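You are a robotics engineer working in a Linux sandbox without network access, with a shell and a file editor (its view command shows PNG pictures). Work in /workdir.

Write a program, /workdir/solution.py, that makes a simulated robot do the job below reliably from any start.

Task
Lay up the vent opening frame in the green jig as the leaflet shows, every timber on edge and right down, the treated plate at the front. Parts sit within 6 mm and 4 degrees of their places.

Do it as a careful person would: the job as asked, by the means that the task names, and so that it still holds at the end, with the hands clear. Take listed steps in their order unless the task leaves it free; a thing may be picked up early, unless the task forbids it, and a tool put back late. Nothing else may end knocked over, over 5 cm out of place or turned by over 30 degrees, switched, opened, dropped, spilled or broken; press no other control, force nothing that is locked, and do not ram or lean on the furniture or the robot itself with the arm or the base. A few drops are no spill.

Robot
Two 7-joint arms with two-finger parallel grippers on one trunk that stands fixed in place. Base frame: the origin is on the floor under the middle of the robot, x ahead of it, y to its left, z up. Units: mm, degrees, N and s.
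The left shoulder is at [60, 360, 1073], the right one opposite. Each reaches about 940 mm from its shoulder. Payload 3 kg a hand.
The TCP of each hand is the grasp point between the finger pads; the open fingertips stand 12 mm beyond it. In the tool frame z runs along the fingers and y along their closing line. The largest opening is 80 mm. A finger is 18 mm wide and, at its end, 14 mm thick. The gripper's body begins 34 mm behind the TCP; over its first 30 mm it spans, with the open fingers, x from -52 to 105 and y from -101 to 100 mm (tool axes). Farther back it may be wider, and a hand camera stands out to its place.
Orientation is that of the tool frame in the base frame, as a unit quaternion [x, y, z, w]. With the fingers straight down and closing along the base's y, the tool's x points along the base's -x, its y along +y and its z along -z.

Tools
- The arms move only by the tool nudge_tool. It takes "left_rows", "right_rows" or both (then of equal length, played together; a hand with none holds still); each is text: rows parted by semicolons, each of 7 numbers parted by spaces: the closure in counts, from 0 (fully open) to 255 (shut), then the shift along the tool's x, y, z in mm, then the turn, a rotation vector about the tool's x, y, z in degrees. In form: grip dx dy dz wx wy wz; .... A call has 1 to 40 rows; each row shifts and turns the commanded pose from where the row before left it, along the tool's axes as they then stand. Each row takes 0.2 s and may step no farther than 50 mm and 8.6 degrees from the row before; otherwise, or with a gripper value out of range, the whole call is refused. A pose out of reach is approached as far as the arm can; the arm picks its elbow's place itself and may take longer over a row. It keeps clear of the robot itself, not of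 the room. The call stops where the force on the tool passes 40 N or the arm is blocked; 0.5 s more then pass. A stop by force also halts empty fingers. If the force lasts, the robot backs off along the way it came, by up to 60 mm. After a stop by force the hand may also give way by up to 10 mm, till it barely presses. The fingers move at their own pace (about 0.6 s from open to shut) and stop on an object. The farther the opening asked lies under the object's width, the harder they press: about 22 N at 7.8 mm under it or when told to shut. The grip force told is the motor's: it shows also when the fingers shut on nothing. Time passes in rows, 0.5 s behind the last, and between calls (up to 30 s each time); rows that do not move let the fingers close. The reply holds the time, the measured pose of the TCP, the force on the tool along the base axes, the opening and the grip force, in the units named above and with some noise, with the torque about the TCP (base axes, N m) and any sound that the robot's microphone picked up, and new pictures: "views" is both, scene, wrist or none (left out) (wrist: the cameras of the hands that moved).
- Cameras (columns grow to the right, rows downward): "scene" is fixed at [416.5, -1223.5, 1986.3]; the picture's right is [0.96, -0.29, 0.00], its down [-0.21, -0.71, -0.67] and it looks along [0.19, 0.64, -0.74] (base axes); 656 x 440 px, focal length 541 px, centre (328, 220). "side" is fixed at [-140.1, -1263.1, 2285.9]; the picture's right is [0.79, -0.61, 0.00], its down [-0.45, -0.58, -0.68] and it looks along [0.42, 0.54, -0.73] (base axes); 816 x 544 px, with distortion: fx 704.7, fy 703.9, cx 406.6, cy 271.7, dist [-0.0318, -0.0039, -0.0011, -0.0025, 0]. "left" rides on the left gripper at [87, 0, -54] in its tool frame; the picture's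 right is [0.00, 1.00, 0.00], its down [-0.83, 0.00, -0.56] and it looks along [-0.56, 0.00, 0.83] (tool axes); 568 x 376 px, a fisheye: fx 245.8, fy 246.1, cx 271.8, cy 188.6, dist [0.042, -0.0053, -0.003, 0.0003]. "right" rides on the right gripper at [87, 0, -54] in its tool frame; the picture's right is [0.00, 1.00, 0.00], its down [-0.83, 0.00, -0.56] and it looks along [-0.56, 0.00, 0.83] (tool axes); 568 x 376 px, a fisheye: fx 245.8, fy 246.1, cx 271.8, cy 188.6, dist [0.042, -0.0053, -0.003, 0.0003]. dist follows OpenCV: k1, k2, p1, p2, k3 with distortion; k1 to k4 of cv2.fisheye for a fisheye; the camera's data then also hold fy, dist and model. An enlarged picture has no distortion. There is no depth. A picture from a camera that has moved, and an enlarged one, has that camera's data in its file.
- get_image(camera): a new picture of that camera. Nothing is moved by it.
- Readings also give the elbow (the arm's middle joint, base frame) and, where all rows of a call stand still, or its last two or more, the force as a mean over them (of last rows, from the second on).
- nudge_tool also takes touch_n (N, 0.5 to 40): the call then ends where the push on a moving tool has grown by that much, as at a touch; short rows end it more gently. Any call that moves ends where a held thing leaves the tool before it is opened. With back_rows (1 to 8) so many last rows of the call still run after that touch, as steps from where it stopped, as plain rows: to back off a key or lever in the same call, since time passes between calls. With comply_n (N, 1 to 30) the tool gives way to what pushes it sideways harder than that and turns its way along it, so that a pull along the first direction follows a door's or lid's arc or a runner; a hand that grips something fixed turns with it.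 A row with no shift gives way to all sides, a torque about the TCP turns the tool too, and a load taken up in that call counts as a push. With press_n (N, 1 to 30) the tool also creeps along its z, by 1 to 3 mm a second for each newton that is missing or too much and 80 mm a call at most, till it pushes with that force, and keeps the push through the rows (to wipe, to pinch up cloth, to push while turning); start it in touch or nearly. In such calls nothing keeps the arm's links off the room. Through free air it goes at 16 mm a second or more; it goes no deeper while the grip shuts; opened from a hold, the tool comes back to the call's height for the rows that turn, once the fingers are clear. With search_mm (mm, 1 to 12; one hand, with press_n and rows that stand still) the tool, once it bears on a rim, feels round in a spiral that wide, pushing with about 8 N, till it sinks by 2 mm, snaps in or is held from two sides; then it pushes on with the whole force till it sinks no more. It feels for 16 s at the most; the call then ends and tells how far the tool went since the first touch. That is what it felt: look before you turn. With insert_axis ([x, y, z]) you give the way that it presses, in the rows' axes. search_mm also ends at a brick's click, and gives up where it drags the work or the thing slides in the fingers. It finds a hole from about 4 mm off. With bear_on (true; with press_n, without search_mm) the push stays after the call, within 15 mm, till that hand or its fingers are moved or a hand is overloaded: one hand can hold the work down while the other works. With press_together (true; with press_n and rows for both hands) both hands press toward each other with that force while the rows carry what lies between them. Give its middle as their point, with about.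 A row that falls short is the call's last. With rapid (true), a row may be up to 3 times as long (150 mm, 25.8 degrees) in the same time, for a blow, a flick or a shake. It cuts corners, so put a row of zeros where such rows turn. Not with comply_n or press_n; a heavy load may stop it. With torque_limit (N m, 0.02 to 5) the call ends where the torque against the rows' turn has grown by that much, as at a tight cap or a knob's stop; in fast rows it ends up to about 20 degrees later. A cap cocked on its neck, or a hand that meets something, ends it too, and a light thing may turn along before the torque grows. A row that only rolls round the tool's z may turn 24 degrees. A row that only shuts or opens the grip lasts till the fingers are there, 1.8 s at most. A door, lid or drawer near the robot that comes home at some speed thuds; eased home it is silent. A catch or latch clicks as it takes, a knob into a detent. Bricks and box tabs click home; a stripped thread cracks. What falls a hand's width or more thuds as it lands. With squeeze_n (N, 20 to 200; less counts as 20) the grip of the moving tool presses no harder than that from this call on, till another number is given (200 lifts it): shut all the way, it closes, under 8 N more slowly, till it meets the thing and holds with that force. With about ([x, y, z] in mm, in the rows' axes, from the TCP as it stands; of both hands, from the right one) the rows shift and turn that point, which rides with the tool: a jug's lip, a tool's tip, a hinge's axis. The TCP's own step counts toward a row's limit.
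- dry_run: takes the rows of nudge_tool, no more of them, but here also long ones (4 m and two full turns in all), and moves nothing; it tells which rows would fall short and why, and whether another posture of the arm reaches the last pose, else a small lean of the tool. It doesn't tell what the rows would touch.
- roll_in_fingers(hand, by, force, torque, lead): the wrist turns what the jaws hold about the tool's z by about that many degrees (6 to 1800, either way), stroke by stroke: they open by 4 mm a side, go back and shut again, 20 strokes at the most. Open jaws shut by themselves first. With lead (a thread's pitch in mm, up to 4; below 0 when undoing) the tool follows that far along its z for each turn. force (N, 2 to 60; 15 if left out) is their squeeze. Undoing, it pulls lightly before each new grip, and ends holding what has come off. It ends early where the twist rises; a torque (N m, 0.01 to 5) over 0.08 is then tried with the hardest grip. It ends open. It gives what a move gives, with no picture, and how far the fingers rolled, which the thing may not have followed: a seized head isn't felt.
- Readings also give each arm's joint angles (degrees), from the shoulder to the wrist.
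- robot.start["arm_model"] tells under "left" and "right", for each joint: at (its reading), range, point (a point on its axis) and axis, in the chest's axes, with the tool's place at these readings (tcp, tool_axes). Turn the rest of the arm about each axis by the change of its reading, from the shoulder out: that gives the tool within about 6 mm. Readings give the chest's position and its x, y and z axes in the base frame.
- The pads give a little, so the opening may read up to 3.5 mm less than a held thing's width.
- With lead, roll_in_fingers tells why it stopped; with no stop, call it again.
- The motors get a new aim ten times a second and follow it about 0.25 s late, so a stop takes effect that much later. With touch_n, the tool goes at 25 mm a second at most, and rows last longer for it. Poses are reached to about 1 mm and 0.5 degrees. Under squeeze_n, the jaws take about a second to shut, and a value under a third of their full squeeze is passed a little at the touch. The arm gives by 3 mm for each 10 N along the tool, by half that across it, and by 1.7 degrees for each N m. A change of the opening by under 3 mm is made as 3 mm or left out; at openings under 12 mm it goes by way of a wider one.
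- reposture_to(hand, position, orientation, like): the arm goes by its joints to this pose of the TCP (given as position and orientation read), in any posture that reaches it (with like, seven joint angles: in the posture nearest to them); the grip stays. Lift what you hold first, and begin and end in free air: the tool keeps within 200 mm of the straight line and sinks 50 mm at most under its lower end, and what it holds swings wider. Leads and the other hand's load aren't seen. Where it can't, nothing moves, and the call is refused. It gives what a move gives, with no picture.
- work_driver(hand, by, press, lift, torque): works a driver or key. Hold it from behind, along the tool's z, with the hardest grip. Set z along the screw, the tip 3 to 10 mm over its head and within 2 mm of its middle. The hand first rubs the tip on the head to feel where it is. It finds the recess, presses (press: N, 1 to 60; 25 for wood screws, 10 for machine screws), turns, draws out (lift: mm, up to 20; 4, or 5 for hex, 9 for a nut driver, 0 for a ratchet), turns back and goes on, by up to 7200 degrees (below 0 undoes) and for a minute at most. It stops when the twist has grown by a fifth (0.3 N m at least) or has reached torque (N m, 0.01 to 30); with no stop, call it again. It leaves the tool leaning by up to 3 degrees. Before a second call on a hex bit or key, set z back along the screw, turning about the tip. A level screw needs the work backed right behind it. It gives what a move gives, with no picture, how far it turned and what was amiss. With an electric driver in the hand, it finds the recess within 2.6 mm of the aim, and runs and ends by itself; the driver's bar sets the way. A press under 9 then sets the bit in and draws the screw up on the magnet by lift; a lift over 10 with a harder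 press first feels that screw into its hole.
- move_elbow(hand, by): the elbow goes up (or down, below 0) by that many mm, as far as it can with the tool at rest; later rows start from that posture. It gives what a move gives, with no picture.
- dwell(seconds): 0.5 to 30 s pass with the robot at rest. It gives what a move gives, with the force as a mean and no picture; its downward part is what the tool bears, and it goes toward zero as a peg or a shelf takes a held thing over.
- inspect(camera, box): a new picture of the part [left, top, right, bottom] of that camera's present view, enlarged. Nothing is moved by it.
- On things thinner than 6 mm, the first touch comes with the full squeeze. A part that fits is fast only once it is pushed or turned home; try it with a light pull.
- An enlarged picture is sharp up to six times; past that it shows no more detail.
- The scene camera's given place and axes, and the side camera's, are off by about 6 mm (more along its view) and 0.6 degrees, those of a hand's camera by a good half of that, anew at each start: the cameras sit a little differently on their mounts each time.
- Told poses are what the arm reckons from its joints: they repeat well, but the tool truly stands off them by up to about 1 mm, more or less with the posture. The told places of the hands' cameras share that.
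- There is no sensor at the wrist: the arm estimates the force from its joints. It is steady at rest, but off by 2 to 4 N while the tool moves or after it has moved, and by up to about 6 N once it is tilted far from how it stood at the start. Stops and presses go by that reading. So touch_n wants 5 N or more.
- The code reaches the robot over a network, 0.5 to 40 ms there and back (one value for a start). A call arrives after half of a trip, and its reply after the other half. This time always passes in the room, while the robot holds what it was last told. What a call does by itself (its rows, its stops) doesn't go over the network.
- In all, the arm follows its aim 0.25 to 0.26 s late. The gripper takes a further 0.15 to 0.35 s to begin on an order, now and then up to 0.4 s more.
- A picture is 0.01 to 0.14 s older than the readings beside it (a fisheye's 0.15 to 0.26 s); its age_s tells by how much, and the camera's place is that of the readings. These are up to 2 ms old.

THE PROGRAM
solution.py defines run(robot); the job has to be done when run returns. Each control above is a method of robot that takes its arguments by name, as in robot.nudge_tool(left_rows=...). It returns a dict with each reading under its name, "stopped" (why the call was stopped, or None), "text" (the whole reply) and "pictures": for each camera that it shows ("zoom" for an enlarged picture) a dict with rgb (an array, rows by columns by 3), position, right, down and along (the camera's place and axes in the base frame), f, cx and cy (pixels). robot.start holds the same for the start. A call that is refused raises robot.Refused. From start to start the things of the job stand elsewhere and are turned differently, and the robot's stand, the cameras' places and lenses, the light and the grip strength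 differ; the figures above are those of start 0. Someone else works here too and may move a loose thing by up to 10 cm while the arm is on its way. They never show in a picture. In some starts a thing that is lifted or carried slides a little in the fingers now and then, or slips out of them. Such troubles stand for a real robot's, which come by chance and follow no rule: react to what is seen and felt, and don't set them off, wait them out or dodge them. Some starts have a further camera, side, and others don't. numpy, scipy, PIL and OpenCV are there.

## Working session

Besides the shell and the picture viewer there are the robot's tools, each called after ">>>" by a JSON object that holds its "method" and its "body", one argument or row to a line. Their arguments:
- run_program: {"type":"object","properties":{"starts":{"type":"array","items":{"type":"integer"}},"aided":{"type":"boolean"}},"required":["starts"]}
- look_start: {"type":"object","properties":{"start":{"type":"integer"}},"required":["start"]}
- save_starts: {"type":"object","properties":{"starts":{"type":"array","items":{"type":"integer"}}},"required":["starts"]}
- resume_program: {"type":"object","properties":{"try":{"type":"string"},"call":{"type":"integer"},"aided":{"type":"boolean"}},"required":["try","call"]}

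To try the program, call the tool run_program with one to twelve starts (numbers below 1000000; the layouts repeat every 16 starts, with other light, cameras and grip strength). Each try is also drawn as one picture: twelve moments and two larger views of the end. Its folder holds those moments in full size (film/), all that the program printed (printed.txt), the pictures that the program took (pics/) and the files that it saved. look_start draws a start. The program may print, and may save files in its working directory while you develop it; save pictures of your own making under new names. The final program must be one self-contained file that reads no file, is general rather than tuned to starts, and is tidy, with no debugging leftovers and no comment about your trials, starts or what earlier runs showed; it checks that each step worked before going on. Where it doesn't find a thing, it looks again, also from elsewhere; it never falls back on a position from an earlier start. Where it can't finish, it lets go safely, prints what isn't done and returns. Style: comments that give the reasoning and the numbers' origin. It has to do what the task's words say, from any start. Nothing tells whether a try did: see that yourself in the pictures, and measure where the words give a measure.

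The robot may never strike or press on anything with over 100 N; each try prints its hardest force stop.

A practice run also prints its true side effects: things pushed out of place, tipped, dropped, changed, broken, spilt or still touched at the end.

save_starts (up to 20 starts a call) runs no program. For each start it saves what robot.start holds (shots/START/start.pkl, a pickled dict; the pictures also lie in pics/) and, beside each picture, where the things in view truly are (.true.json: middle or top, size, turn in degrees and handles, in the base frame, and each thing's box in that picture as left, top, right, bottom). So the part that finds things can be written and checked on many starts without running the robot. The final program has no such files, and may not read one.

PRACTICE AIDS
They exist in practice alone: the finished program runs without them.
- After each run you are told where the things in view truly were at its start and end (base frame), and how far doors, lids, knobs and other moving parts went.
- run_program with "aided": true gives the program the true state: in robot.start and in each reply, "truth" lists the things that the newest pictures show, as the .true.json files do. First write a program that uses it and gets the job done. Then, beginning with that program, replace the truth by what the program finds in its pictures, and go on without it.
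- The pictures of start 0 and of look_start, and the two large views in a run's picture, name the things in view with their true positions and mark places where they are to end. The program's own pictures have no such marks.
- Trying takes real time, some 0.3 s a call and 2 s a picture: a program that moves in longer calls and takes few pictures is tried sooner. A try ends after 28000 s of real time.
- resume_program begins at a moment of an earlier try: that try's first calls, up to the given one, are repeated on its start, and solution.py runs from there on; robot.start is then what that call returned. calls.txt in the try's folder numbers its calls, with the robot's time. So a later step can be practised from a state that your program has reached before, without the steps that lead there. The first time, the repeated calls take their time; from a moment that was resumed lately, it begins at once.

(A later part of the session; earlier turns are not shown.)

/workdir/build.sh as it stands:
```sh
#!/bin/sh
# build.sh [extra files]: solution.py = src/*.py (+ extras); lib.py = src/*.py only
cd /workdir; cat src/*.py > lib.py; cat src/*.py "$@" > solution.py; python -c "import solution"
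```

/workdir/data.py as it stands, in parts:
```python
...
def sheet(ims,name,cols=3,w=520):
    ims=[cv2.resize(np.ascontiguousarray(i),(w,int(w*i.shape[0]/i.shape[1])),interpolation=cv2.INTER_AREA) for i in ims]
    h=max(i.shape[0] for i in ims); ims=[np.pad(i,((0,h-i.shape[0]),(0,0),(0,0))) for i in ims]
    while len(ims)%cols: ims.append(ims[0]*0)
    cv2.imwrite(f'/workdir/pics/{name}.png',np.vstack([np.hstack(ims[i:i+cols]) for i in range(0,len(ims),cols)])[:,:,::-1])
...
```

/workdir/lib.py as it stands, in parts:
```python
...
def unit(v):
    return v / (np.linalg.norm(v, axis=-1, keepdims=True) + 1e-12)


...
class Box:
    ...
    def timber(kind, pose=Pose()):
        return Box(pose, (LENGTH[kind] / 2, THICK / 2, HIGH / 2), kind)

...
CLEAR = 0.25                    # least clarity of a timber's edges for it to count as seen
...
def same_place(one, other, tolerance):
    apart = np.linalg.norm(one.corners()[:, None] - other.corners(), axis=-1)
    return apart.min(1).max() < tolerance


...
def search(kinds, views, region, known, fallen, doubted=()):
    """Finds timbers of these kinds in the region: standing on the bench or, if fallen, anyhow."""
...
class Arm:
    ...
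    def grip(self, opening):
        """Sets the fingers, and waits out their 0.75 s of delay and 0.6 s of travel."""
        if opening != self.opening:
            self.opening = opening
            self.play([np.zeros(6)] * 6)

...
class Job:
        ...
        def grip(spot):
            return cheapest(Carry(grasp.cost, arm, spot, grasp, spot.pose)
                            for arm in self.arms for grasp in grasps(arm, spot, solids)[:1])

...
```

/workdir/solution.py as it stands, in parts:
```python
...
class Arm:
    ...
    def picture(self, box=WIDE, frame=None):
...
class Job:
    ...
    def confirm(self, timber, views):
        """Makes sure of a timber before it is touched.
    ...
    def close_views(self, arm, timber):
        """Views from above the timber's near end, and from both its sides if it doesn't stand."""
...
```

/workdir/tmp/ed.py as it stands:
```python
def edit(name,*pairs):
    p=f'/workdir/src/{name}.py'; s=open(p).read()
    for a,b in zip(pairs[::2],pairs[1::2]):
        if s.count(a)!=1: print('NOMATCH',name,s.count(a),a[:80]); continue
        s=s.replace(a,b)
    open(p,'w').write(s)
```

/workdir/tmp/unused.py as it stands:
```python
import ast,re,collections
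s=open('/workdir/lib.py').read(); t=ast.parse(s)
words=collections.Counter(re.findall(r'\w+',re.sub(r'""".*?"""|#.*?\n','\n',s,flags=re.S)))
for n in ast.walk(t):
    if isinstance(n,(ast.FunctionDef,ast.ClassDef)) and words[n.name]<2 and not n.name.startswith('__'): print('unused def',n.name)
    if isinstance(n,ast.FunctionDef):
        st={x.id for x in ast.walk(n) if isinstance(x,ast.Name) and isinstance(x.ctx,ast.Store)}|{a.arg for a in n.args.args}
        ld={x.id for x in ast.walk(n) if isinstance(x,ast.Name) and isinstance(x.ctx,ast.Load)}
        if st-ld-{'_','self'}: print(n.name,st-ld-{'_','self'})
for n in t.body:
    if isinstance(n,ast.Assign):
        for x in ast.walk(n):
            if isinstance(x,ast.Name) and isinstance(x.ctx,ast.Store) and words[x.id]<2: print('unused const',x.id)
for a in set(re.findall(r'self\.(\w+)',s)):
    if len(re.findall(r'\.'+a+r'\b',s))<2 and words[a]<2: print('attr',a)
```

```bash
cd /workdir; cat runs/04[6-9]_*/log.txt runs/05*_*/log.txt | awk '$3=="took"{print $4}' | sort -n | uniq -c | tr '\n' ';'; echo; grep -H ' took ' runs/04[6-9]_*/log.txt runs/05*_*/log.txt | awk '{w=$5} (w>38.9&&w<60)||w>70.9||w<37||(w>60&&w<69){print}' | cut -c1-190
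```

```text
      1 37.7;     64 37.8;     77 37.9;    539 38.0;    279 38.1;     32 38.2;      4 69.7;     19 69.8;     76 69.9;     78 70.0;     13 70.1;      6 70.2;      1 73.4;
runs/046_start64/log.txt:1017  1726   took 38.0 39.6 header [ 96.3 604.7  26.7] h149.9 t0.2 err [-0.7  0.7 -0.3] yaw -0.1 truetilt 0
runs/046_start64/log.txt:1038  1758   took 38.0 39.1 jack stud [-162.5  545.1   26.5] h165.0 t0.2 err [-0.5  0.1 -0.5] yaw 0.0 truetilt 0
runs/046_start64/log.txt:1101  1855   took 38.0 39.4 jack stud [117.2 529.4  26.7] h165.2 t0.1 err [-0.8 -0.6 -0.3] yaw 0.2 truetilt 0
runs/046_start64/log.txt:1164  1956   took 38.0 39.3 jack stud [115.8 530.1  26.2] h165.0 t0.3 err [-0.2  0.1 -0.8] yaw -0.0 truetilt 0
runs/046_start64/log.txt:1185  1987   took 38.0 39.0 jack stud [115.8 530.   26.7] h164.9 t0.1 err [-0.2  0.  -0.3] yaw -0.1 truetilt 0
runs/046_start64/log.txt:1206  2022   took 38.0 39.2 jack stud [-163.7  529.7   26.5] h180.0 t0.2 err [-0.7  0.7 -0.5] yaw -0.0 truetilt 0
runs/046_start68/log.txt:1010  1834   took 70.1 30.0 cripple [ -78.6 -366.2   26.6] h-29.5 t0.1 err [-1.6 -0.2 -0.4] yaw 0.5 truetilt 180
runs/046_start68/log.txt:1042  1905   took 38.1 30.6 cripple [129.1 380.3  26.4] h174.2 t0.2 err [ 0.1 -1.7  0.4] yaw -0.8 truetilt 0
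runs/046_start68/log.txt:1068  1956   took 38.1 30.2 sill [ -15.7 -605.8   26.5] h3.4 t0.0 err [-2.7 -0.8  0.5] yaw 0.4 truetilt 0
runs/046_start69/log.txt:1088  1811   took 38.0 43.8 king stud [ 101.4 -398.2   26.9] h167.3 t0.2 err [-0.6 -0.2 -0.1] yaw 0.3 truetilt 180
runs/046_start69/log.txt:1120  1890   took 38.0 43.6 cripple [17.5 -0.1 82.4] h-90.0 t0.2 err [-0.5 -0.1 -0.6] yaw 0.0 truetilt 0
runs/046_start69/log.txt:1169  1991   took 38.0 43.9 header [-141.7  353.1   27.6] h-0.2 t0.1 err [-0.7  0.1  1.6] yaw -0.2 truetilt 0
runs/046_start69/log.txt:1206  2066   took 38.0 44.0 header [-22.9 499.4  26.9] h178.7 t0.2 err [ 0.1 -0.6  0.9] yaw -0.3 truetilt 0
runs/046_start69/log.txt:1228  2103   took 38.0 44.2 header [-152.8  352.9   26.5] h-179.5 t0.1 err [-11.8  -0.1   0.5] yaw 0.5 truetilt 0
runs/046_start69/log.txt:1260  2163   took 38.0 43.9 jack stud [-110.   597.4   26.5] h175.6 t0.2 err [ 0.  -0.6 -0.5] yaw -0.4 truetilt 0
runs/046_start69/log.txt:1289  2214   took 38.0 44.1 jack stud [222.1 578.1  26.5] h176.5 t0.2 err [ 0.1 -0.9 -0.5] yaw -0.5 truetilt 0
runs/046_start71/log.txt:1114  2366   took 38.0 34.0 king stud [-201.2  331.4   27.5] h-11.8 t0.6 err [-0.2  0.4  0.5] yaw 0.2 truetilt 0
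runs/048_start88/log.txt:1028  1789   took 37.9 23.1 jack stud [104.8 518.6  27.4] h179.8 t0.1 err [-0.2  0.6  0.4] yaw -0.2 truetilt 0
runs/048_start88/log.txt:1050  1827   took 37.9 23.0 jack stud [-103.8  351.    26.5] h-179.6 t0.0 err [-0.8  0.  -0.5] yaw 0.4 truetilt 0
runs/048_start88/log.txt:1079  1881   took 70.0 23.3 cripple [-224.9 -371.3   26.3] h156.5 t0.3 err [-0.9 -0.3 -0.7] yaw 0.5 truetilt 0
runs/048_start88/log.txt:1111  1954   took 69.7 22.5 cripple [129.7 330.3  26.5] h-1.0 t0.0 err [-0.3  0.3 -0.5] yaw 0.0 truetilt 0
runs/048_start88/log.txt:1150  2039   took 70.0 23.5 cripple [-154.5 -423.8    1. ] h-9.6 t89.9 err [-0.5  0.2 -0. ] yaw 0.4 truetilt 90
runs/048_start88/log.txt:1175  2077   took 70.0 22.8 cripple [-102.4 -488.8    1. ] h-0.3 t89.9 err [-0.4  0.2  0. ] yaw -0.3 truetilt 90
runs/048_start88/log.txt:1193  2109   took 37.9 23.3 cripple [-103.3 -368.9   26.6] h-0.2 t0.2 err [-0.3  0.1 -0.4] yaw -0.2 truetilt 180
runs/048_start88/log.txt:1217  2150   took 37.9 22.7 sill [ -26.7 -607.9   27. ] h179.0 t0.1 err [0.3 0.1 1. ] yaw 0.0 truetilt 0
runs/048_start89/log.txt:1047  1844   took 69.9 36.8 cripple [148.7 417.5   1.1] h130.6 t90.0 err [-0.3  0.5  0.1] yaw -0.4 truetilt 90
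runs/048_start89/log.txt:1114  1949   took 69.9 36.9 cripple [-95.4 362.9   0.9] h176.1 t90.0 err [-1.4 -0.1 -0.1] yaw 0.1 truetilt 90
runs/048_start89/log.txt:1132  1985   took 38.0 36.8 cripple [-101.7  425.7   26.5] h29.6 t0.1 err [-0.7 -0.3 -0.5] yaw -0.4 truetilt 0
runs/048_start89/log.txt:1158  2036   took 38.0 36.7 sill [ -56.6 -592.9   26.7] h1.0 t0.1 err [-1.6 -0.9 -0.3] yaw -0.0 truetilt 0
runs/055_start302/log.txt:1012  1765   took 38.1 41.0 sill [  -8.1 -577.4   27.9] h-145.0 t0.0 err [-4.1  7.6  1.9] yaw 30.0 truetilt 0
runs/056_start322/log.txt:1018  1870   took 70.0 42.7 cripple [-246.2 -301.7   26.4] h155.0 t0.1 err [-1.2  0.3 -0.6] yaw 0.0 truetilt 0
runs/056_start322/log.txt:1057  1942   took 70.0 43.3 cripple [-130.4  518.2    1.1] h-70.4 t90.0 err [-1.4  0.2  0.1] yaw -0.4 truetilt 90
runs/056_start322/log.txt:1075  1976   took 38.0 43.3 cripple [-105.5  514.1   26.7] h-150.1 t0.1 err [-1.5  0.1 -0.3] yaw -0.1 truetilt 180
runs/056_start322/log.txt:1149  2091   took 70.0 43.0 cripple [-222.1  474.1    0.8] h-79.7 t89.9 err [-15.1  47.1 -13.2] yaw 5.3 truetilt 90
runs/056_start322/log.txt:1167  2125   took 38.0 42.8 cripple [-104.9  470.1   26.6] h-150.3 t0.1 err [102.1  43.1  12.6] yaw -65.3 truetilt 90
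runs/056_start322/log.txt:1193  2180   took 38.0 42.9 sill [-104.2  349.6   26.6] h179.9 t0.0 err [-1.2 -0.4 -0.4] yaw -0.1 truetilt 180
runs/056_start324/log.txt: 499   900   took 73.4 24.4 cripple [-108.7 -328.8   26.9] h-1.0 t0.2 err [-2.7 10.2 -0.1] yaw -11.0 truetilt 0
runs/056_start330/log.txt:1048  1830   took 38.0 29.4 sill [  37.5 -426.7   26.6] h-135.3 t0.1 err [-0.5 -0.7 -0.4] yaw -0.3 truetilt 0
runs/056_start330/log.txt:1078  1879   took 38.0 28.4 sill [  37.2 -425.8   26.5] h-135.1 t0.0 err [-0.8  0.2 -0.5] yaw -0.1 truetilt 0
runs/056_start330/log.txt:1232  2134   took 38.0 29.0 sill [ -20.4 -387.5   80.6] h-74.7 t20.6 err [-0.4 -0.5  0.6] yaw 0.3 truetilt 21
```

```bash
cd /workdir/tmp; cat ed.py; python - <<'E'
from ed import edit
edit('d_timbers',
'''BACKED = 0.25                   # least backing for it to count as found
''','''SHARP = 0.5                     # the same from close by, where 99 in 100 true fits have more
BACKED = 0.25                   # least backing for it to count as found
''',
'''        level = abs(unit(ends[:, :, 1] - ends[:, :, 0])[..., 2]) < 0.85
        lines.append(ends[within & across & inside & level])
''','''        # A timber that leans on the frame may slope by some 50 degrees.
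        lying = abs(unit(ends[:, :, 1] - ends[:, :, 0])[..., 2]) < np.sin(np.radians(58))
        lines.append(ends[within & across & inside & lying])
''')
edit('g_job',
'''        return self.refit(timber, views)

    def refit(self, timber, views):
        """Takes the timber's pose from the views, and tells whether they show it about there."""
''','''        return bool(self.refit(timber, views))

    def refit(self, timber, views):
        """Takes the timber's pose from the views; tells how clearly they show it about there."""
''',
'''        seen = bool(clarity > CLEAR and same_place(timber, fitted, 10))
        if seen:
            timber.pose = fitted.pose
        return seen
''','''        if clarity <= CLEAR or not same_place(timber, fitted, 10):
            return 0.0
        timber.pose = fitted.pose
        return clarity
''',
'''        if not (self.refit(timber, views) or any(same_place(timber, t, 10) for t in self.unclear)):
''','''        seen = self.refit(timber, views) > SHARP
        if not (seen or any(same_place(timber, t, 10) for t in self.unclear)):
''')
edit('e_arm',
'''        if abs(self.width - 2 * timber.half[across]) > 5:
''','''        # The pads may give by 3.5 mm; an opening over the timber's width means a skewed grip.
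        if not -4 < self.width - 2 * timber.half[across] < 1.5:
''')
E
cd ..; ./build.sh; diff -r src tmp/src_v6; grep -n "refit\|recheck\|confirm" tmp/mock.py tmp/m_*.py tmp/kin.py | head
```

```text
def edit(name,*pairs):
    p=f'/workdir/src/{name}.py'; s=open(p).read()
    for a,b in zip(pairs[::2],pairs[1::2]):
        if s.count(a)!=1: print('NOMATCH',name,s.count(a),a[:80]); continue
        s=s.replace(a,b)
    open(p,'w').write(s)
diff -r src/d_timbers.py tmp/src_v6/d_timbers.py
5d4
< SHARP = 0.5                     # the same from close by, where 99 in 100 true fits have more
149,151c148,149
<         # A timber that leans on the frame may slope by some 50 degrees.
<         lying = abs(unit(ends[:, :, 1] - ends[:, :, 0])[..., 2]) < np.sin(np.radians(58))
<         lines.append(ends[within & across & inside & lying])
---
>         level = abs(unit(ends[:, :, 1] - ends[:, :, 0])[..., 2]) < 0.7
>         lines.append(ends[within & across & inside & level])
diff -r src/e_arm.py tmp/src_v6/e_arm.py
233,234c233
<         # The pads may give by 3.5 mm; an opening over the timber's width means a skewed grip.
<         if not -4 < self.width - 2 * timber.half[across] < 1.5:
---
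>         if abs(self.width - 2 * timber.half[across]) > 5:
diff -r src/g_job.py tmp/src_v6/g_job.py
149c149
<         return bool(self.refit(timber, views))
---
>         return self.refit(timber, views)
152c152
<         """Takes the timber's pose from the views; tells how clearly they show it about there."""
---
>         """Takes the timber's pose from the views, and tells whether they show it about there."""
156,159c156,159
<         if clarity <= CLEAR or not same_place(timber, fitted, 10):
<             return 0.0
<         timber.pose = fitted.pose
<         return clarity
---
>         seen = bool(clarity > CLEAR and same_place(timber, fitted, 10))
>         if seen:
>             timber.pose = fitted.pose
>         return seen
187,188c187
<         seen = self.refit(timber, views) > SHARP
<         if not (seen or any(same_place(timber, t, 10) for t in self.unclear)):
---
>         if not (self.refit(timber, views) or any(same_place(timber, t, 10) for t in self.unclear)):
```

```bash
cd /workdir; cat > tmp/clar2.py <<'E'
import re,glob,numpy as np
rows=[]
for f in sorted(glob.glob('/workdir/runs/0[45]*_start*/log.txt')):
    run=f.split('/')[-2]
    if int(run[:3])<46: continue
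    prev=''
    for l in open(f):
        m=re.search(r'^\s*(\d+).*fit (\d) (.+?) \[(.*?)\] h(\S+) t(\S+) err \[(.*?)\] yaw (\S+) truetilt (\S+) clarity (\S+)',l)
        if m and prev=='STROKE':
            e=np.array(m[7].split(),float); rows.append((run,int(m[1]),int(m[2]),m[3],round(np.linalg.norm(e[:2])),float(m[6]),float(m[10]))); prev=''
        if 'STROKE' in l: prev='STROKE'
        if 'PICK' in l or 'RESCAN' in l: prev=''
c=np.array([r[6] for r in rows]); print(len(rows),np.percentile(c,[0,2,5,10,25,50]))
for r in rows:
    if r[6]<0.55: print(r)
E
python tmp/clar2.py
```

```text
135 [0.01 0.08 0.25 0.37 0.65 0.8 ]
('046_start65', 562, 3, 'sole plate', 19, 56.0, 0.2)
('046_start67', 537, 3, 'king stud', 35, 61.4, 0.36)
('046_start67', 570, 3, 'king stud', 25, 60.5, 0.36)
('046_start68', 352, 3, 'king stud', 91, 89.9, 0.09)
('046_start68', 428, 3, 'king stud', 44, 90.0, 0.08)
('047_start78', 759, 3, 'cripple', 1, 89.8, 0.37)
('047_start78', 792, 3, 'cripple', 0, 89.8, 0.37)
('047_start78', 825, 3, 'cripple', 2, 89.8, 0.54)
('047_start78', 858, 3, 'cripple', 1, 89.8, 0.5)
('048_start86', 655, 3, 'sill', 2, 90.0, 0.41)
('048_start89', 375, 3, 'king stud', 1, 90.0, 0.34)
('048_start91', 233, 3, 'king stud', 1, 90.0, 0.25)
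('055_start301', 745, 3, 'cripple', 17, 51.1, 0.28)
('055_start302', 302, 3, 'header', 12, 90.0, 0.25)
('055_start305', 656, 3, 'sill', 1, 86.5, 0.48)
('056_start320', 682, 3, 'sill', 3, 90.0, 0.01)
('056_start321', 627, 3, 'sill', 1, 81.1, 0.54)
('056_start321', 693, 3, 'sill', 1, 81.0, 0.52)
('056_start322', 606, 3, 'sill', 3, 90.0, 0.45)
('056_start330', 759, 3, 'sill', 17, 89.4, 0.08)
('056_start330', 967, 3, 'sill', 1, 90.0, 0.02)
('056_start330', 1145, 3, 'sill', 22, 88.1, 0.26)
```

```bash
cd /workdir/tmp; python - <<'E'
from ed import edit
edit('d_timbers',
'''SHARP = 0.5                     # the same from close by, where 99 in 100 true fits have more
''','''SHARP = 0.5                     # the same before a grip, where 99 in 100 true fits have more
''')
edit('g_job',
'''    def confirm(self, timber, views):''','''    def confirm(self, timber, views, least):''',
'''self.refit(timber, views) > SHARP''','''self.refit(timber, views) > least''',
'''self.confirm(timber, views + [arm.picture()])''','''self.confirm(timber, views + [arm.picture()], SHARP)''',
'''self.confirm(timber, self.close_views(arm, timber))''','''self.confirm(timber, self.close_views(arm, timber), CLEAR)''')
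E
cd ..; ./build.sh; awk 'length>100' solution.py; python tmp/unused.py; grep -n "confirm\|refit" tmp/*.py | grep -v solution_ | head; cp solution.py tmp/solution_057.py
```

```text
unused def run
tmp/dbg.py:103:    if who=='refit' and (len(v)<5 or r[1]<0.3): log('  fit',len(v),_show(r[0]),f'clarity {r[1]:.2f}')
tmp/lib_keep.py:1631:        return self.refit(timber, views)
tmp/lib_keep.py:1633:    def refit(self, timber, views):
tmp/lib_keep.py:1656:    def confirm(self, timber, views):
tmp/lib_keep.py:1662:        if not (self.refit(timber, views) or any(same_place(timber, t, 10) for t in self.unclear)):
tmp/lib_keep.py:1683:        self.refit(timber, views)
tmp/lib_keep.py:1686:        self.confirm(timber, views + [arm.picture()])
tmp/lib_keep.py:1778:        self.confirm(timber, self.close_views(arm, timber))
tmp/xlib.py:14:    job.refit(t,[arm.look(t.pose.p+(-60,s*50,240),t.corners(),job.height()) for s in(-1,1)])
```

>>> {"method": "run_program", "body": {
  "starts": [400,401,402,403,404,405,406,407,408,409,410,411]
}}

```text
start 400: the program ran to its end; ended at 934 s after 507 calls; force stops 0; side effects: none; picture: runs/057_start400/film.png
truly, at the start (base frame, mm): treated sole plate middle [708.0, 263.0, 844.0], turned -3.0 degrees; top plate middle [742.0, -558.0, 844.0], turned -3.0 degrees; king stud middle [598.0, 178.0, 844.0], turned 6.0 degrees; king stud middle [819.0, -467.0, 844.0], turned 2.0 degrees; header piece middle [763.0, 344.0, 844.0], turned 3.0 degrees; header piece middle [740.0, -649.0, 844.0], turned 1.0 degrees; jack stud middle [610.0, 456.0, 844.0], turned -19.0 degrees; jack stud middle [834.0, 454.0, 844.0], turned 11.0 degrees; cripple block middle [798.0, 178.0, 844.0], turned 1.0 degrees; cripple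 block middle [599.0, -474.0, 844.0], turned -1.0 degrees; cripple block middle [508.0, -478.0, 844.0], turned 17.0 degrees; rough sill middle [778.0, -730.0, 844.0], turned -4.0 degrees
truly, at the end (base frame, mm): treated sole plate middle [548.0, -151.0, 862.0], turned -90.0 degrees; top plate middle [873.0, -150.0, 862.0], turned 90.0 degrees; king stud middle [711.0, 73.0, 862.0], turned 0.0 degrees; king stud middle [711.0, -372.0, 862.0], turned 0.0 degrees; header piece middle [796.0, -150.0, 862.0], turned 90.0 degrees; header piece middle [835.0, -150.0, 862.0], turned 90.0 degrees; jack stud middle [674.0, 33.0, 862.0], turned 0.0 degrees; jack stud middle [671.0, -333.0, 862.0], turned 0.0 degrees; cripple block middle [602.0, -5.0, 862.0], turned 0.0 degrees; cripple block middle [603.0, -149.0, 862.0], turned 0.0 degrees; cripple block middle [602.0, -295.0, 862.0], turned 0.0 degrees; rough sill middle [660.0, -151.0, 862.0], turned 90.0 degrees
The frame is laid up.

start 401: the program ran to its end; ended at 941 s after 507 calls; force stops 0; side effects: none; picture: runs/057_start401/film.png
truly, at the start (base frame, mm): treated sole plate middle [705.0, 259.0, 844.0], turned 4.0 degrees; top plate middle [785.0, -572.0, 844.0], turned 1.0 degrees; king stud middle [632.0, 174.0, 844.0], turned 0.0 degrees; king stud middle [817.0, -485.0, 844.0], turned 1.0 degrees; header piece middle [694.0, 356.0, 844.0], turned 0.0 degrees; header piece middle [665.0, -646.0, 844.0], turned 1.0 degrees; jack stud middle [574.0, 449.0, 844.0], turned 3.0 degrees; jack stud middle [816.0, 428.0, 844.0], turned 3.0 degrees; cripple block middle [828.0, 172.0, 844.0], turned 4.0 degrees; cripple block middle [613.0, -476.0, 844.0], turned -4.0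 degrees; cripple block middle [482.0, -486.0, 844.0], turned -4.0 degrees; rough sill middle [775.0, -754.0, 844.0], turned 11.0 degrees
truly, at the end (base frame, mm): treated sole plate middle [548.0, -150.0, 862.0], turned -90.0 degrees; top plate middle [873.0, -149.0, 862.0], turned 90.0 degrees; king stud middle [710.0, 73.0, 862.0], turned 0.0 degrees; king stud middle [711.0, -372.0, 863.0], turned 0.0 degrees; header piece middle [795.0, -148.0, 862.0], turned 90.0 degrees; header piece middle [834.0, -150.0, 862.0], turned 90.0 degrees; jack stud middle [673.0, -334.0, 862.0], turned 0.0 degrees; jack stud middle [671.0, 34.0, 862.0], turned 0.0 degrees; cripple block middle [602.0, -6.0, 862.0], turned 0.0 degrees; cripple block middle [602.0, -295.0, 862.0], turned 0.0 degrees; cripple block middle [602.0, -149.0, 862.0], turned 0.0 degrees; rough sill middle [659.0, -151.0, 862.0], turned 90.0 degrees
The frame is laid up.

start 402: the program ran to its end; ended at 969 s after 523 calls; force stops 0; side effects: none; picture: runs/057_start402/film.png
truly, at the start (base frame, mm): treated sole plate middle [714.0, 256.0, 844.0], turned 2.0 degrees; top plate middle [781.0, -575.0, 844.0], turned 1.0 degrees; king stud middle [611.0, 177.0, 844.0], turned 3.0 degrees; king stud middle [813.0, -479.0, 844.0], turned 9.0 degrees; header piece middle [782.0, 331.0, 844.0], turned 1.0 degrees; header piece middle [710.0, -652.0, 844.0], turned 1.0 degrees; jack stud middle [598.0, 450.0, 844.0], turned 23.0 degrees; jack stud middle [859.0, 439.0, 844.0], turned -14.0 degrees; cripple block middle [915.0, 190.0, 844.0], turned -1.0 degrees; cripple block middle [592.0, -484.0, 844.0], turned -2.0 degrees; cripple block middle [485.0, -455.0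, 844.0], turned -8.0 degrees; rough sill middle [735.0, -745.0, 844.0], turned 6.0 degrees
truly, at the end (base frame, mm): treated sole plate middle [548.0, -149.0, 862.0], turned -90.0 degrees; top plate middle [872.0, -149.0, 862.0], turned 90.0 degrees; king stud middle [711.0, 73.0, 862.0], turned 0.0 degrees; king stud middle [711.0, -373.0, 863.0], turned 0.0 degrees; header piece middle [796.0, -148.0, 862.0], turned 90.0 degrees; header piece middle [834.0, -149.0, 862.0], turned 90.0 degrees; jack stud middle [674.0, 34.0, 862.0], turned 0.0 degrees; jack stud middle [671.0, -333.0, 862.0], turned 0.0 degrees; cripple block middle [602.0, -6.0, 862.0], turned 0.0 degrees; cripple block middle [603.0, -294.0, 862.0], turned 0.0 degrees; cripple block middle [603.0, -150.0, 862.0], turned 0.0 degrees; rough sill middle [659.0, -151.0, 862.0], turned 90.0 degrees
The frame is laid up.

start 403: the program ran to its end; ended at 968 s after 536 calls; force stops 0; side effects: none; picture: runs/057_start403/film.png
truly, at the start (base frame, mm): treated sole plate middle [742.0, 255.0, 844.0], turned 2.0 degrees; top plate middle [807.0, -550.0, 844.0], turned 2.0 degrees; king stud middle [617.0, 169.0, 844.0], turned 3.0 degrees; king stud middle [845.0, -464.0, 844.0], turned 3.0 degrees; header piece middle [711.0, 345.0, 844.0], turned 2.0 degrees; header piece middle [769.0, -628.0, 844.0], turned 0.0 degrees; jack stud middle [565.0, 454.0, 844.0], turned 6.0 degrees; jack stud middle [846.0, 451.0, 844.0], turned 15.0 degrees; cripple block middle [866.0, 185.0, 844.0], turned 1.0 degrees; cripple block middle [600.0, -484.0, 844.0], turned 5.0 degrees; cripple block middle [511.0, -533.0, 844.0], turned 3.0 degrees; rough sill middle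 [636.0, -754.0, 844.0], turned 11.0 degrees
truly, at the end (base frame, mm): treated sole plate middle [548.0, -149.0, 862.0], turned -90.0 degrees; top plate middle [873.0, -150.0, 862.0], turned 90.0 degrees; king stud middle [710.0, 73.0, 862.0], turned 0.0 degrees; king stud middle [712.0, -372.0, 862.0], turned 0.0 degrees; header piece middle [795.0, -151.0, 862.0], turned 90.0 degrees; header piece middle [834.0, -150.0, 862.0], turned 90.0 degrees; jack stud middle [673.0, 34.0, 862.0], turned 0.0 degrees; jack stud middle [671.0, -333.0, 862.0], turned 0.0 degrees; cripple block middle [603.0, -149.0, 862.0], turned 0.0 degrees; cripple block middle [602.0, -294.0, 862.0], turned 0.0 degrees; cripple block middle [602.0, -6.0, 862.0], turned 0.0 degrees; rough sill middle [659.0, -150.0, 862.0], turned 90.0 degrees
Looking again, as a timber doesn't sit as it should
The frame is laid up.

start 404: the program ran to its end; ended at 936 s after 510 calls; force stops 0; side effects: none; picture: runs/057_start404/film.png
truly, at the start (base frame, mm): treated sole plate middle [814.0, 255.0, 844.0], turned -2.0 degrees; top plate middle [725.0, -543.0, 844.0], turned 1.0 degrees; king stud middle [608.0, 193.0, 844.0], turned 0.0 degrees; king stud middle [820.0, -484.0, 844.0], turned 0.0 degrees; header piece middle [650.0, 337.0, 844.0], turned 1.0 degrees; header piece middle [703.0, -641.0, 844.0], turned -1.0 degrees; jack stud middle [605.0, 451.0, 844.0], turned 16.0 degrees; jack stud middle [860.0, 409.0, 844.0], turned 2.0 degrees; cripple block middle [829.0, 182.0, 844.0], turned 0.0 degrees; cripple block middle [605.0, -476.0, 844.0], turned 2.0 degrees; cripple block middle [513.0, -476.0, 844.0], turned 12.0 degrees; rough sill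 middle [697.0, -755.0, 844.0], turned 3.0 degrees
truly, at the end (base frame, mm): treated sole plate middle [548.0, -150.0, 862.0], turned -90.0 degrees; top plate middle [872.0, -149.0, 862.0], turned 90.0 degrees; king stud middle [711.0, 72.0, 862.0], turned 0.0 degrees; king stud middle [711.0, -372.0, 862.0], turned 0.0 degrees; header piece middle [796.0, -149.0, 862.0], turned 90.0 degrees; header piece middle [834.0, -148.0, 862.0], turned 90.0 degrees; jack stud middle [674.0, 34.0, 862.0], turned 0.0 degrees; jack stud middle [673.0, -333.0, 862.0], turned 0.0 degrees; cripple block middle [602.0, -5.0, 862.0], turned 0.0 degrees; cripple block middle [602.0, -295.0, 862.0], turned 0.0 degrees; cripple block middle [603.0, -149.0, 862.0], turned 0.0 degrees; rough sill middle [659.0, -148.0, 862.0], turned 90.0 degrees
The frame is laid up.

start 405: the program ran to its end; ended at 1120 s after 611 calls; force stops 0; side effects: none; picture: runs/057_start405/film.png
truly, at the start (base frame, mm): treated sole plate middle [768.0, 262.0, 844.0], turned 0.0 degrees; top plate middle [734.0, -561.0, 844.0], turned -3.0 degrees; king stud middle [634.0, 177.0, 844.0], turned 6.0 degrees; king stud middle [830.0, -491.0, 844.0], turned -1.0 degrees; header piece middle [687.0, 350.0, 844.0], turned -1.0 degrees; header piece middle [717.0, -626.0, 844.0], turned 0.0 degrees; jack stud middle [600.0, 448.0, 844.0], turned -4.0 degrees; jack stud middle [932.0, 429.0, 844.0], turned -4.0 degrees; cripple block middle [843.0, 195.0, 844.0], turned -2.0 degrees; cripple block middle [625.0, -466.0, 844.0], turned -8.0 degrees; cripple block middle [518.0, -495.0, 844.0], turned 1.0 degrees; rough sill middle [649.0, -697.0, 844.0], turned -3.0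 degrees
truly, at the end (base frame, mm): treated sole plate middle [548.0, -151.0, 862.0], turned -90.0 degrees; top plate middle [872.0, -149.0, 862.0], turned 90.0 degrees; king stud middle [711.0, 73.0, 862.0], turned 0.0 degrees; king stud middle [711.0, -372.0, 862.0], turned 0.0 degrees; header piece middle [796.0, -151.0, 862.0], turned 90.0 degrees; header piece middle [834.0, -151.0, 862.0], turned 90.0 degrees; jack stud middle [674.0, 33.0, 862.0], turned 0.0 degrees; jack stud middle [674.0, -334.0, 862.0], turned 0.0 degrees; cripple block middle [603.0, -150.0, 862.0], turned 0.0 degrees; cripple block middle [602.0, -295.0, 862.0], turned 0.0 degrees; cripple block middle [602.0, -6.0, 862.0], turned 0.0 degrees; rough sill middle [659.0, -150.0, 862.0], turned 90.0 degrees
Looking again, as a timber slipped from the fingers
The frame is laid up.

start 406: the program ran to its end; ended at 960 s after 522 calls; force stops 0; side effects: none; picture: runs/057_start406/film.png
truly, at the start (base frame, mm): treated sole plate middle [790.0, 253.0, 844.0], turned 2.0 degrees; top plate middle [769.0, -552.0, 844.0], turned 3.0 degrees; king stud middle [602.0, 187.0, 844.0], turned -1.0 degrees; king stud middle [821.0, -481.0, 844.0], turned 1.0 degrees; header piece middle [736.0, 337.0, 844.0], turned 0.0 degrees; header piece middle [678.0, -638.0, 844.0], turned -3.0 degrees; jack stud middle [566.0, 408.0, 844.0], turned -4.0 degrees; jack stud middle [790.0, 400.0, 844.0], turned 2.0 degrees; cripple block middle [917.0, 164.0, 844.0], turned 4.0 degrees; cripple block middle [596.0, -460.0, 844.0], turned -1.0 degrees; cripple block middle [505.0, -477.0, 844.0], turned 1.0 degrees; rough sill middle [749.0, -742.0, 844.0], turned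 -2.0 degrees
truly, at the end (base frame, mm): treated sole plate middle [548.0, -151.0, 862.0], turned -90.0 degrees; top plate middle [872.0, -149.0, 862.0], turned 90.0 degrees; king stud middle [710.0, 73.0, 862.0], turned 0.0 degrees; king stud middle [711.0, -372.0, 862.0], turned 0.0 degrees; header piece middle [795.0, -149.0, 862.0], turned 90.0 degrees; header piece middle [834.0, -149.0, 862.0], turned 90.0 degrees; jack stud middle [673.0, -333.0, 862.0], turned 0.0 degrees; jack stud middle [671.0, 33.0, 862.0], turned 0.0 degrees; cripple block middle [603.0, -5.0, 862.0], turned 0.0 degrees; cripple block middle [603.0, -294.0, 862.0], turned 0.0 degrees; cripple block middle [604.0, -150.0, 862.0], turned 0.0 degrees; rough sill middle [659.0, -151.0, 862.0], turned 90.0 degrees
The frame is laid up.

start 407: the program ran to its end; ended at 931 s after 506 calls; force stops 0; side effects: none; picture: runs/057_start407/film.png
truly, at the start (base frame, mm): treated sole plate middle [698.0, 257.0, 844.0], turned 0.0 degrees; top plate middle [751.0, -553.0, 844.0], turned 1.0 degrees; king stud middle [604.0, 180.0, 844.0], turned -1.0 degrees; king stud middle [838.0, -483.0, 844.0], turned -1.0 degrees; header piece middle [697.0, 322.0, 844.0], turned 3.0 degrees; header piece middle [767.0, -638.0, 844.0], turned 0.0 degrees; jack stud middle [549.0, 446.0, 844.0], turned 13.0 degrees; jack stud middle [819.0, 451.0, 844.0], turned 26.0 degrees; cripple block middle [836.0, 189.0, 844.0], turned 1.0 degrees; cripple block middle [614.0, -475.0, 844.0], turned -10.0 degrees; cripple block middle [490.0, -478.0, 844.0], turned -16.0 degrees; rough sill middle [716.0, -728.0, 844.0], turned 8.0 degrees
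truly, at the end (base frame, mm): treated sole plate middle [548.0, -150.0, 862.0], turned -90.0 degrees; top plate middle [872.0, -149.0, 862.0], turned 90.0 degrees; king stud middle [710.0, 73.0, 862.0], turned 0.0 degrees; king stud middle [711.0, -372.0, 862.0], turned 0.0 degrees; header piece middle [796.0, -150.0, 862.0], turned 90.0 degrees; header piece middle [834.0, -148.0, 862.0], turned 90.0 degrees; jack stud middle [671.0, 34.0, 862.0], turned 0.0 degrees; jack stud middle [674.0, -334.0, 862.0], turned 0.0 degrees; cripple block middle [602.0, -6.0, 862.0], turned 0.0 degrees; cripple block middle [603.0, -295.0, 862.0], turned 0.0 degrees; cripple block middle [602.0, -150.0, 862.0], turned 0.0 degrees; rough sill middle [659.0, -151.0, 862.0], turned 90.0 degrees
The frame is laid up.

start 408: the program ran to its end; ended at 945 s after 507 calls; force stops 0; side effects: none; picture: runs/057_start408/film.png
truly, at the start (base frame, mm): treated sole plate middle [756.0, 260.0, 844.0], turned 0.0 degrees; top plate middle [796.0, -566.0, 844.0], turned 0.0 degrees; king stud middle [621.0, 191.0, 844.0], turned 1.0 degrees; king stud middle [819.0, -484.0, 844.0], turned 4.0 degrees; header piece middle [677.0, 351.0, 844.0], turned 2.0 degrees; header piece middle [751.0, -647.0, 844.0], turned -3.0 degrees; jack stud middle [615.0, 456.0, 844.0], turned 4.0 degrees; jack stud middle [923.0, 438.0, 844.0], turned 15.0 degrees; cripple block middle [840.0, 180.0, 844.0], turned -1.0 degrees; cripple block middle [619.0, -483.0, 844.0], turned 4.0 degrees; cripple block middle [486.0, -521.0, 844.0], turned -23.0 degrees; rough sill middle [683.0, -758.0, 844.0], turned -1.0 degrees
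truly, at the end (base frame, mm): treated sole plate middle [548.0, -150.0, 862.0], turned -90.0 degrees; top plate middle [872.0, -151.0, 862.0], turned -90.0 degrees; king stud middle [710.0, 72.0, 862.0], turned 0.0 degrees; king stud middle [711.0, -373.0, 862.0], turned 0.0 degrees; header piece middle [795.0, -149.0, 862.0], turned 90.0 degrees; header piece middle [834.0, -150.0, 862.0], turned 90.0 degrees; jack stud middle [673.0, 33.0, 862.0], turned 0.0 degrees; jack stud middle [673.0, -335.0, 862.0], turned 0.0 degrees; cripple block middle [603.0, -151.0, 862.0], turned 0.0 degrees; cripple block middle [602.0, -296.0, 862.0], turned 0.0 degrees; cripple block middle [602.0, -5.0, 862.0], turned 1.0 degrees; rough sill middle [659.0, -152.0, 862.0], turned 90.0 degrees
The frame is laid up.

start 409: the program ran to its end; ended at 945 s after 506 calls; force stops 0; side effects: none; picture: runs/057_start409/film.png
truly, at the start (base frame, mm): treated sole plate middle [778.0, 270.0, 844.0], turned 3.0 degrees; top plate middle [684.0, -545.0, 844.0], turned -1.0 degrees; king stud middle [588.0, 170.0, 844.0], turned 2.0 degrees; king stud middle [835.0, -478.0, 844.0], turned 1.0 degrees; header piece middle [690.0, 343.0, 844.0], turned 2.0 degrees; header piece middle [711.0, -641.0, 844.0], turned 0.0 degrees; jack stud middle [564.0, 446.0, 844.0], turned -24.0 degrees; jack stud middle [783.0, 458.0, 844.0], turned -27.0 degrees; cripple block middle [818.0, 184.0, 844.0], turned 9.0 degrees; cripple block middle [621.0, -479.0, 844.0], turned -8.0 degrees; cripple block middle [488.0, -470.0, 844.0], turned -18.0 degrees; rough sill middle [655.0, -743.0, 844.0], turned 1.0 degrees
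truly, at the end (base frame, mm): treated sole plate middle [548.0, -151.0, 862.0], turned -90.0 degrees; top plate middle [873.0, -149.0, 862.0], turned 90.0 degrees; king stud middle [711.0, 73.0, 862.0], turned 0.0 degrees; king stud middle [711.0, -372.0, 862.0], turned 0.0 degrees; header piece middle [796.0, -149.0, 862.0], turned 90.0 degrees; header piece middle [834.0, -150.0, 862.0], turned 90.0 degrees; jack stud middle [671.0, 34.0, 862.0], turned 0.0 degrees; jack stud middle [673.0, -333.0, 862.0], turned 0.0 degrees; cripple block middle [602.0, -5.0, 862.0], turned 0.0 degrees; cripple block middle [602.0, -294.0, 862.0], turned 0.0 degrees; cripple block middle [603.0, -149.0, 862.0], turned 0.0 degrees; rough sill middle [659.0, -149.0, 862.0], turned 90.0 degrees
The frame is laid up.

start 410: the program ran to its end; ended at 999 s after 537 calls; force stops 0; side effects: none; picture: runs/057_start410/film.png
truly, at the start (base frame, mm): treated sole plate middle [732.0, 265.0, 844.0], turned -1.0 degrees; top plate middle [785.0, -558.0, 844.0], turned -4.0 degrees; king stud middle [631.0, 188.0, 844.0], turned -1.0 degrees; king stud middle [837.0, -472.0, 844.0], turned 0.0 degrees; header piece middle [691.0, 335.0, 844.0], turned -1.0 degrees; header piece middle [700.0, -650.0, 844.0], turned 0.0 degrees; jack stud middle [546.0, 426.0, 844.0], turned -3.0 degrees; jack stud middle [801.0, 446.0, 844.0], turned -21.0 degrees; cripple block middle [845.0, 187.0, 844.0], turned -6.0 degrees; cripple block middle [634.0, -464.0, 844.0], turned -1.0 degrees; cripple block middle [486.0, -489.0, 844.0], turned 3.0 degrees; rough sill middle [665.0, -742.0, 844.0], turned 7.0 degrees
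truly, at the end (base frame, mm): treated sole plate middle [549.0, -150.0, 862.0], turned -90.0 degrees; top plate middle [872.0, -150.0, 862.0], turned -90.0 degrees; king stud middle [711.0, 72.0, 862.0], turned 0.0 degrees; king stud middle [711.0, -372.0, 862.0], turned 0.0 degrees; header piece middle [795.0, -150.0, 862.0], turned 90.0 degrees; header piece middle [834.0, -149.0, 862.0], turned 90.0 degrees; jack stud middle [672.0, 34.0, 862.0], turned 0.0 degrees; jack stud middle [672.0, -333.0, 862.0], turned 0.0 degrees; cripple block middle [603.0, -150.0, 862.0], turned 0.0 degrees; cripple block middle [603.0, -294.0, 862.0], turned 0.0 degrees; cripple block middle [603.0, -6.0, 862.0], turned 0.0 degrees; rough sill middle [659.0, -149.0, 862.0], turned 90.0 degrees
Looking again, as a timber slipped from the fingers
The frame is laid up.

start 411: the program ran to its end; ended at 925 s after 508 calls; force stops 0; side effects: none; picture: runs/057_start411/film.png
truly, at the start (base frame, mm): treated sole plate middle [694.0, 262.0, 844.0], turned -2.0 degrees; top plate middle [775.0, -552.0, 844.0], turned 2.0 degrees; king stud middle [635.0, 190.0, 844.0], turned 0.0 degrees; king stud middle [823.0, -470.0, 844.0], turned -1.0 degrees; header piece middle [652.0, 335.0, 844.0], turned 0.0 degrees; header piece middle [822.0, -637.0, 844.0], turned 3.0 degrees; jack stud middle [608.0, 409.0, 844.0], turned -3.0 degrees; jack stud middle [844.0, 455.0, 844.0], turned 9.0 degrees; cripple block middle [847.0, 171.0, 844.0], turned -13.0 degrees; cripple block middle [593.0, -463.0, 844.0], turned 1.0 degrees; cripple block middle [482.0, -466.0, 844.0], turned 0.0 degrees; rough sill middle [685.0, -742.0, 844.0], turned 9.0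 degrees
truly, at the end (base frame, mm): treated sole plate middle [548.0, -149.0, 862.0], turned -90.0 degrees; top plate middle [873.0, -150.0, 862.0], turned 90.0 degrees; king stud middle [711.0, 72.0, 862.0], turned 0.0 degrees; king stud middle [711.0, -372.0, 862.0], turned 0.0 degrees; header piece middle [796.0, -150.0, 862.0], turned 90.0 degrees; header piece middle [835.0, -150.0, 862.0], turned 90.0 degrees; jack stud middle [671.0, 33.0, 862.0], turned 0.0 degrees; jack stud middle [671.0, -333.0, 862.0], turned 0.0 degrees; cripple block middle [603.0, -150.0, 862.0], turned 0.0 degrees; cripple block middle [603.0, -294.0, 862.0], turned -1.0 degrees; cripple block middle [602.0, -6.0, 862.0], turned 0.0 degrees; rough sill middle [658.0, -151.0, 862.0], turned 90.0 degrees
The frame is laid up.
```

View /workdir/runs/057_start403/film.png

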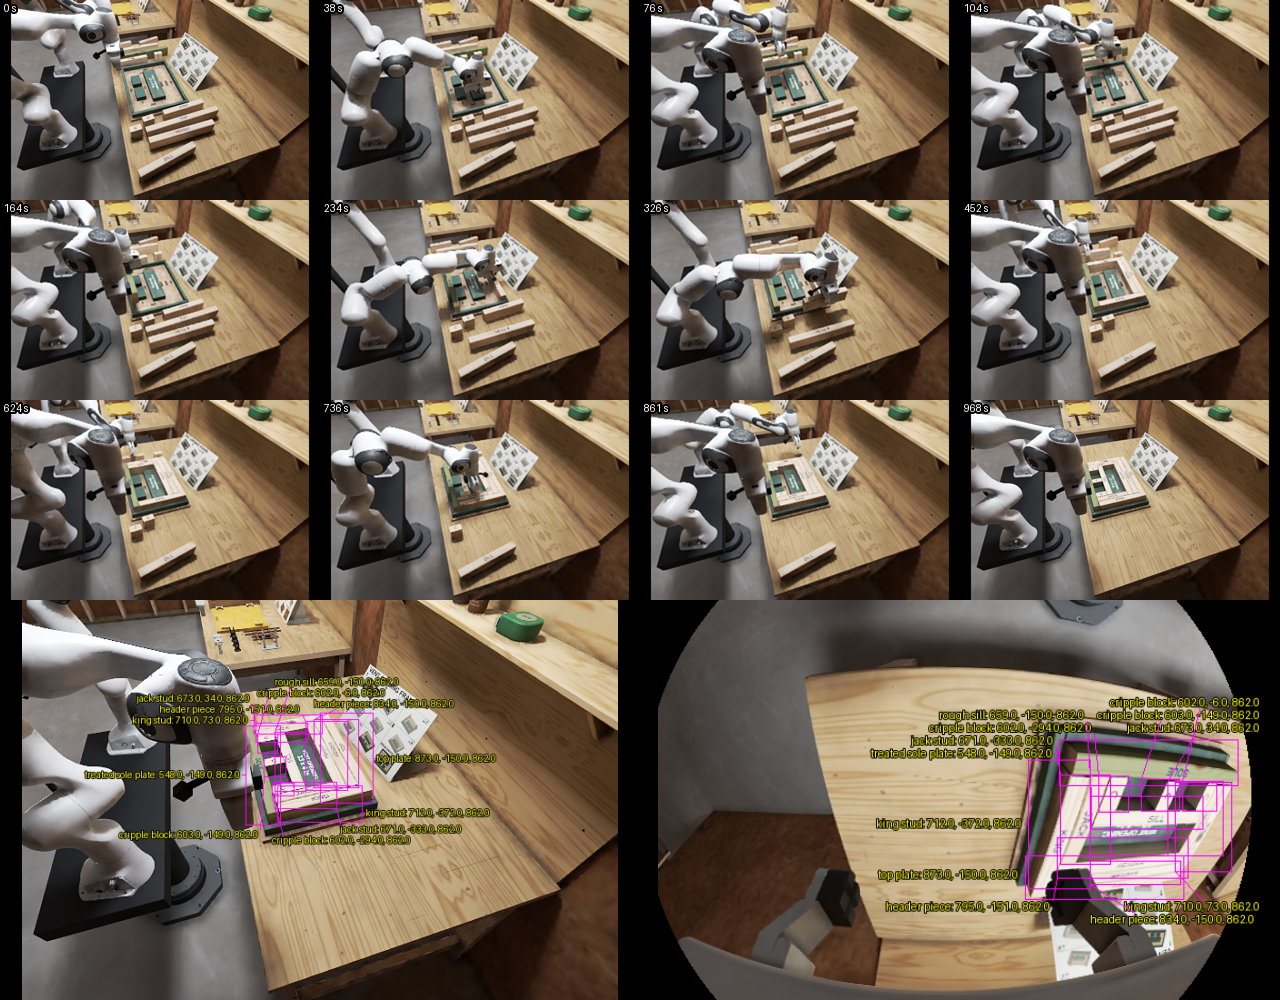

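```bash
cd /workdir; ls runs/057_start403 | head; ls runs/057_start403/pics | wc -l; cut -c1-110 runs/057_start403/calls.txt | awk '/inspect/{printf "%s(%s) ", $1,$2}' | fold -w 200; head -5 runs/057_start403/calls.txt | cut -c1-200; cat tmp/raw.py
```

```text
calls.txt
film
film.png
pics
printed.txt
solution.py
238
5(7.5) 8(11.5) 11(14.1) 14(18.5) 17(21.2) 20(25.6) 23(27.9) 30(44.9) 33(50.4) 36(52.9) 39(56.5) 42(61.8) 48(76.7) 51(79.4) 54(83.8) 57(86.4) 60(90.9) 63(93.1) 70(109.7) 73(115.2) 76(117.7) 79(121.3) 8
2(126.6) 85(135.1) 88(137.9) 91(142.9) 95(146.7) 101(155.5) 104(165.2) 108(173.2) 115(185.6) 118(188.1) 123(199.4) 127(203.2) 133(212.3) 136(221.7) 140(229.7) 147(241.3) 150(244.0) 155(258.2) 159(261.
5) 165(270.8) 168(275.6) 172(284.3) 179(299.7) 182(302.8) 187(313.1) 191(316.7) 197(325.8) 200(330.6) 204(339.3) 211(353.2) 214(356.3) 217(360.7) 221(365.2) 227(373.9) 230(384.0) 234(392.0) 246(421.6)
 249(424.5) 254(436.6) 258(440.2) 264(448.6) 267(453.0) 276(473.6) 280(477.3) 286(486.6) 289(496.0) 293(503.9) 296(507.6) 300(515.2) 306(526.1) 309(529.0) 314(542.2) 318(545.4) 324(554.3) 327(561.9) 3
31(571.5) 337(582.9) 340(586.6) 344(593.0) 349(600.5) 355(608.7) 358(615.3) 367(636.4) 371(639.9) 377(649.2) 380(657.5) 384(667.0) 390(677.3) 393(680.0) 399(697.0) 403(702.3) 422(749.0) 425(751.5) 428
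(756.3) 432(760.8) 451(806.2) 454(808.9) 459(817.9) 462(820.7) 466(827.1) 471(832.0) 475(840.0) 481(856.6) 485(863.0) 499(892.6) 502(898.7) 507(909.4) 511(912.9) 517(922.1) 521(933.7) 525(942.2) 531(9
54.1) 534(961.0) 1 1.4 s nudge_tool
2 4.7 s nudge_tool
3 6.6 s nudge_tool
4 7.5 s nudge_tool
5 7.5 s inspect
# views of a plain run, with the calibration of a logged run of the same start
import sys; sys.path.insert(0,'/workdir')
import json,glob,cv2,numpy as np,lib,rv,os
from lib import *
os.chdir('/workdir'); np.set_printoptions(suppress=True,linewidth=200,precision=1)
def axes(m): return Rotation.from_matrix(np.array([m['right'],m['down'],m['along']]).T).as_matrix()
def raw(run,logged,nums,hand,opening=80):
    r=rv.Run(logged); p,R,err=r.states[0]['arms'][hand][:3]
    ds=[d for d in r.views if np.allclose(d['error'],err)]
    off=np.median([(d['tcp']-d['meta']['position'])@axes(d['meta']) for d in ds],0)
    V=[]
    for n in nums:
        m=json.load(open(f'runs/{run}/pics/{n:03d}_zoom.json')); rgb=cv2.imread(f'runs/{run}/pics/{n:03d}_zoom.png')[:,:,::-1].copy()
        v=View(dict(m,rgb=rgb),np.array(m['position'])+axes(m)@off,opening,Pose(p,R),err); v.rgb=rgb; v.n=n; V.append(v)
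    return r,V
```

```bash
cd /workdir; ls runs/057_start403/pics | grep png | tail -24 | tr '\n' ' '; python - <<'E'
import cv2,glob,numpy as np
from data import sheet
F=sorted(glob.glob('runs/057_start403/pics/*_zoom.png'),key=lambda f:int(f.split('/')[-1].split('_')[0]))[-20:-5]
ims=[]
for f in F:
    im=cv2.imread(f)[:,:,::-1].copy(); cv2.putText(im,f.split('/')[-1][:3],(5,25),0,0.9,(255,255,0),2); ims.append(im)
sheet(ims,'a',5,330)
E
```

```text
447_zoom.png 451_zoom.png 471_zoom.png 474_zoom.png 477_zoom.png 481_zoom.png 501_zoom.png 504_zoom.png 510_zoom.png 513_zoom.png 517_zoom.png 522_zoom.png 526_zoom.png 532_zoom.png 537_zoom.png 551_zoom.png 554_zoom.png 560_zoom.png 564_zoom.png 570_zoom.png 574_zoom.png 578_zoom.png 584_zoom.png 588_zoom.png 
```

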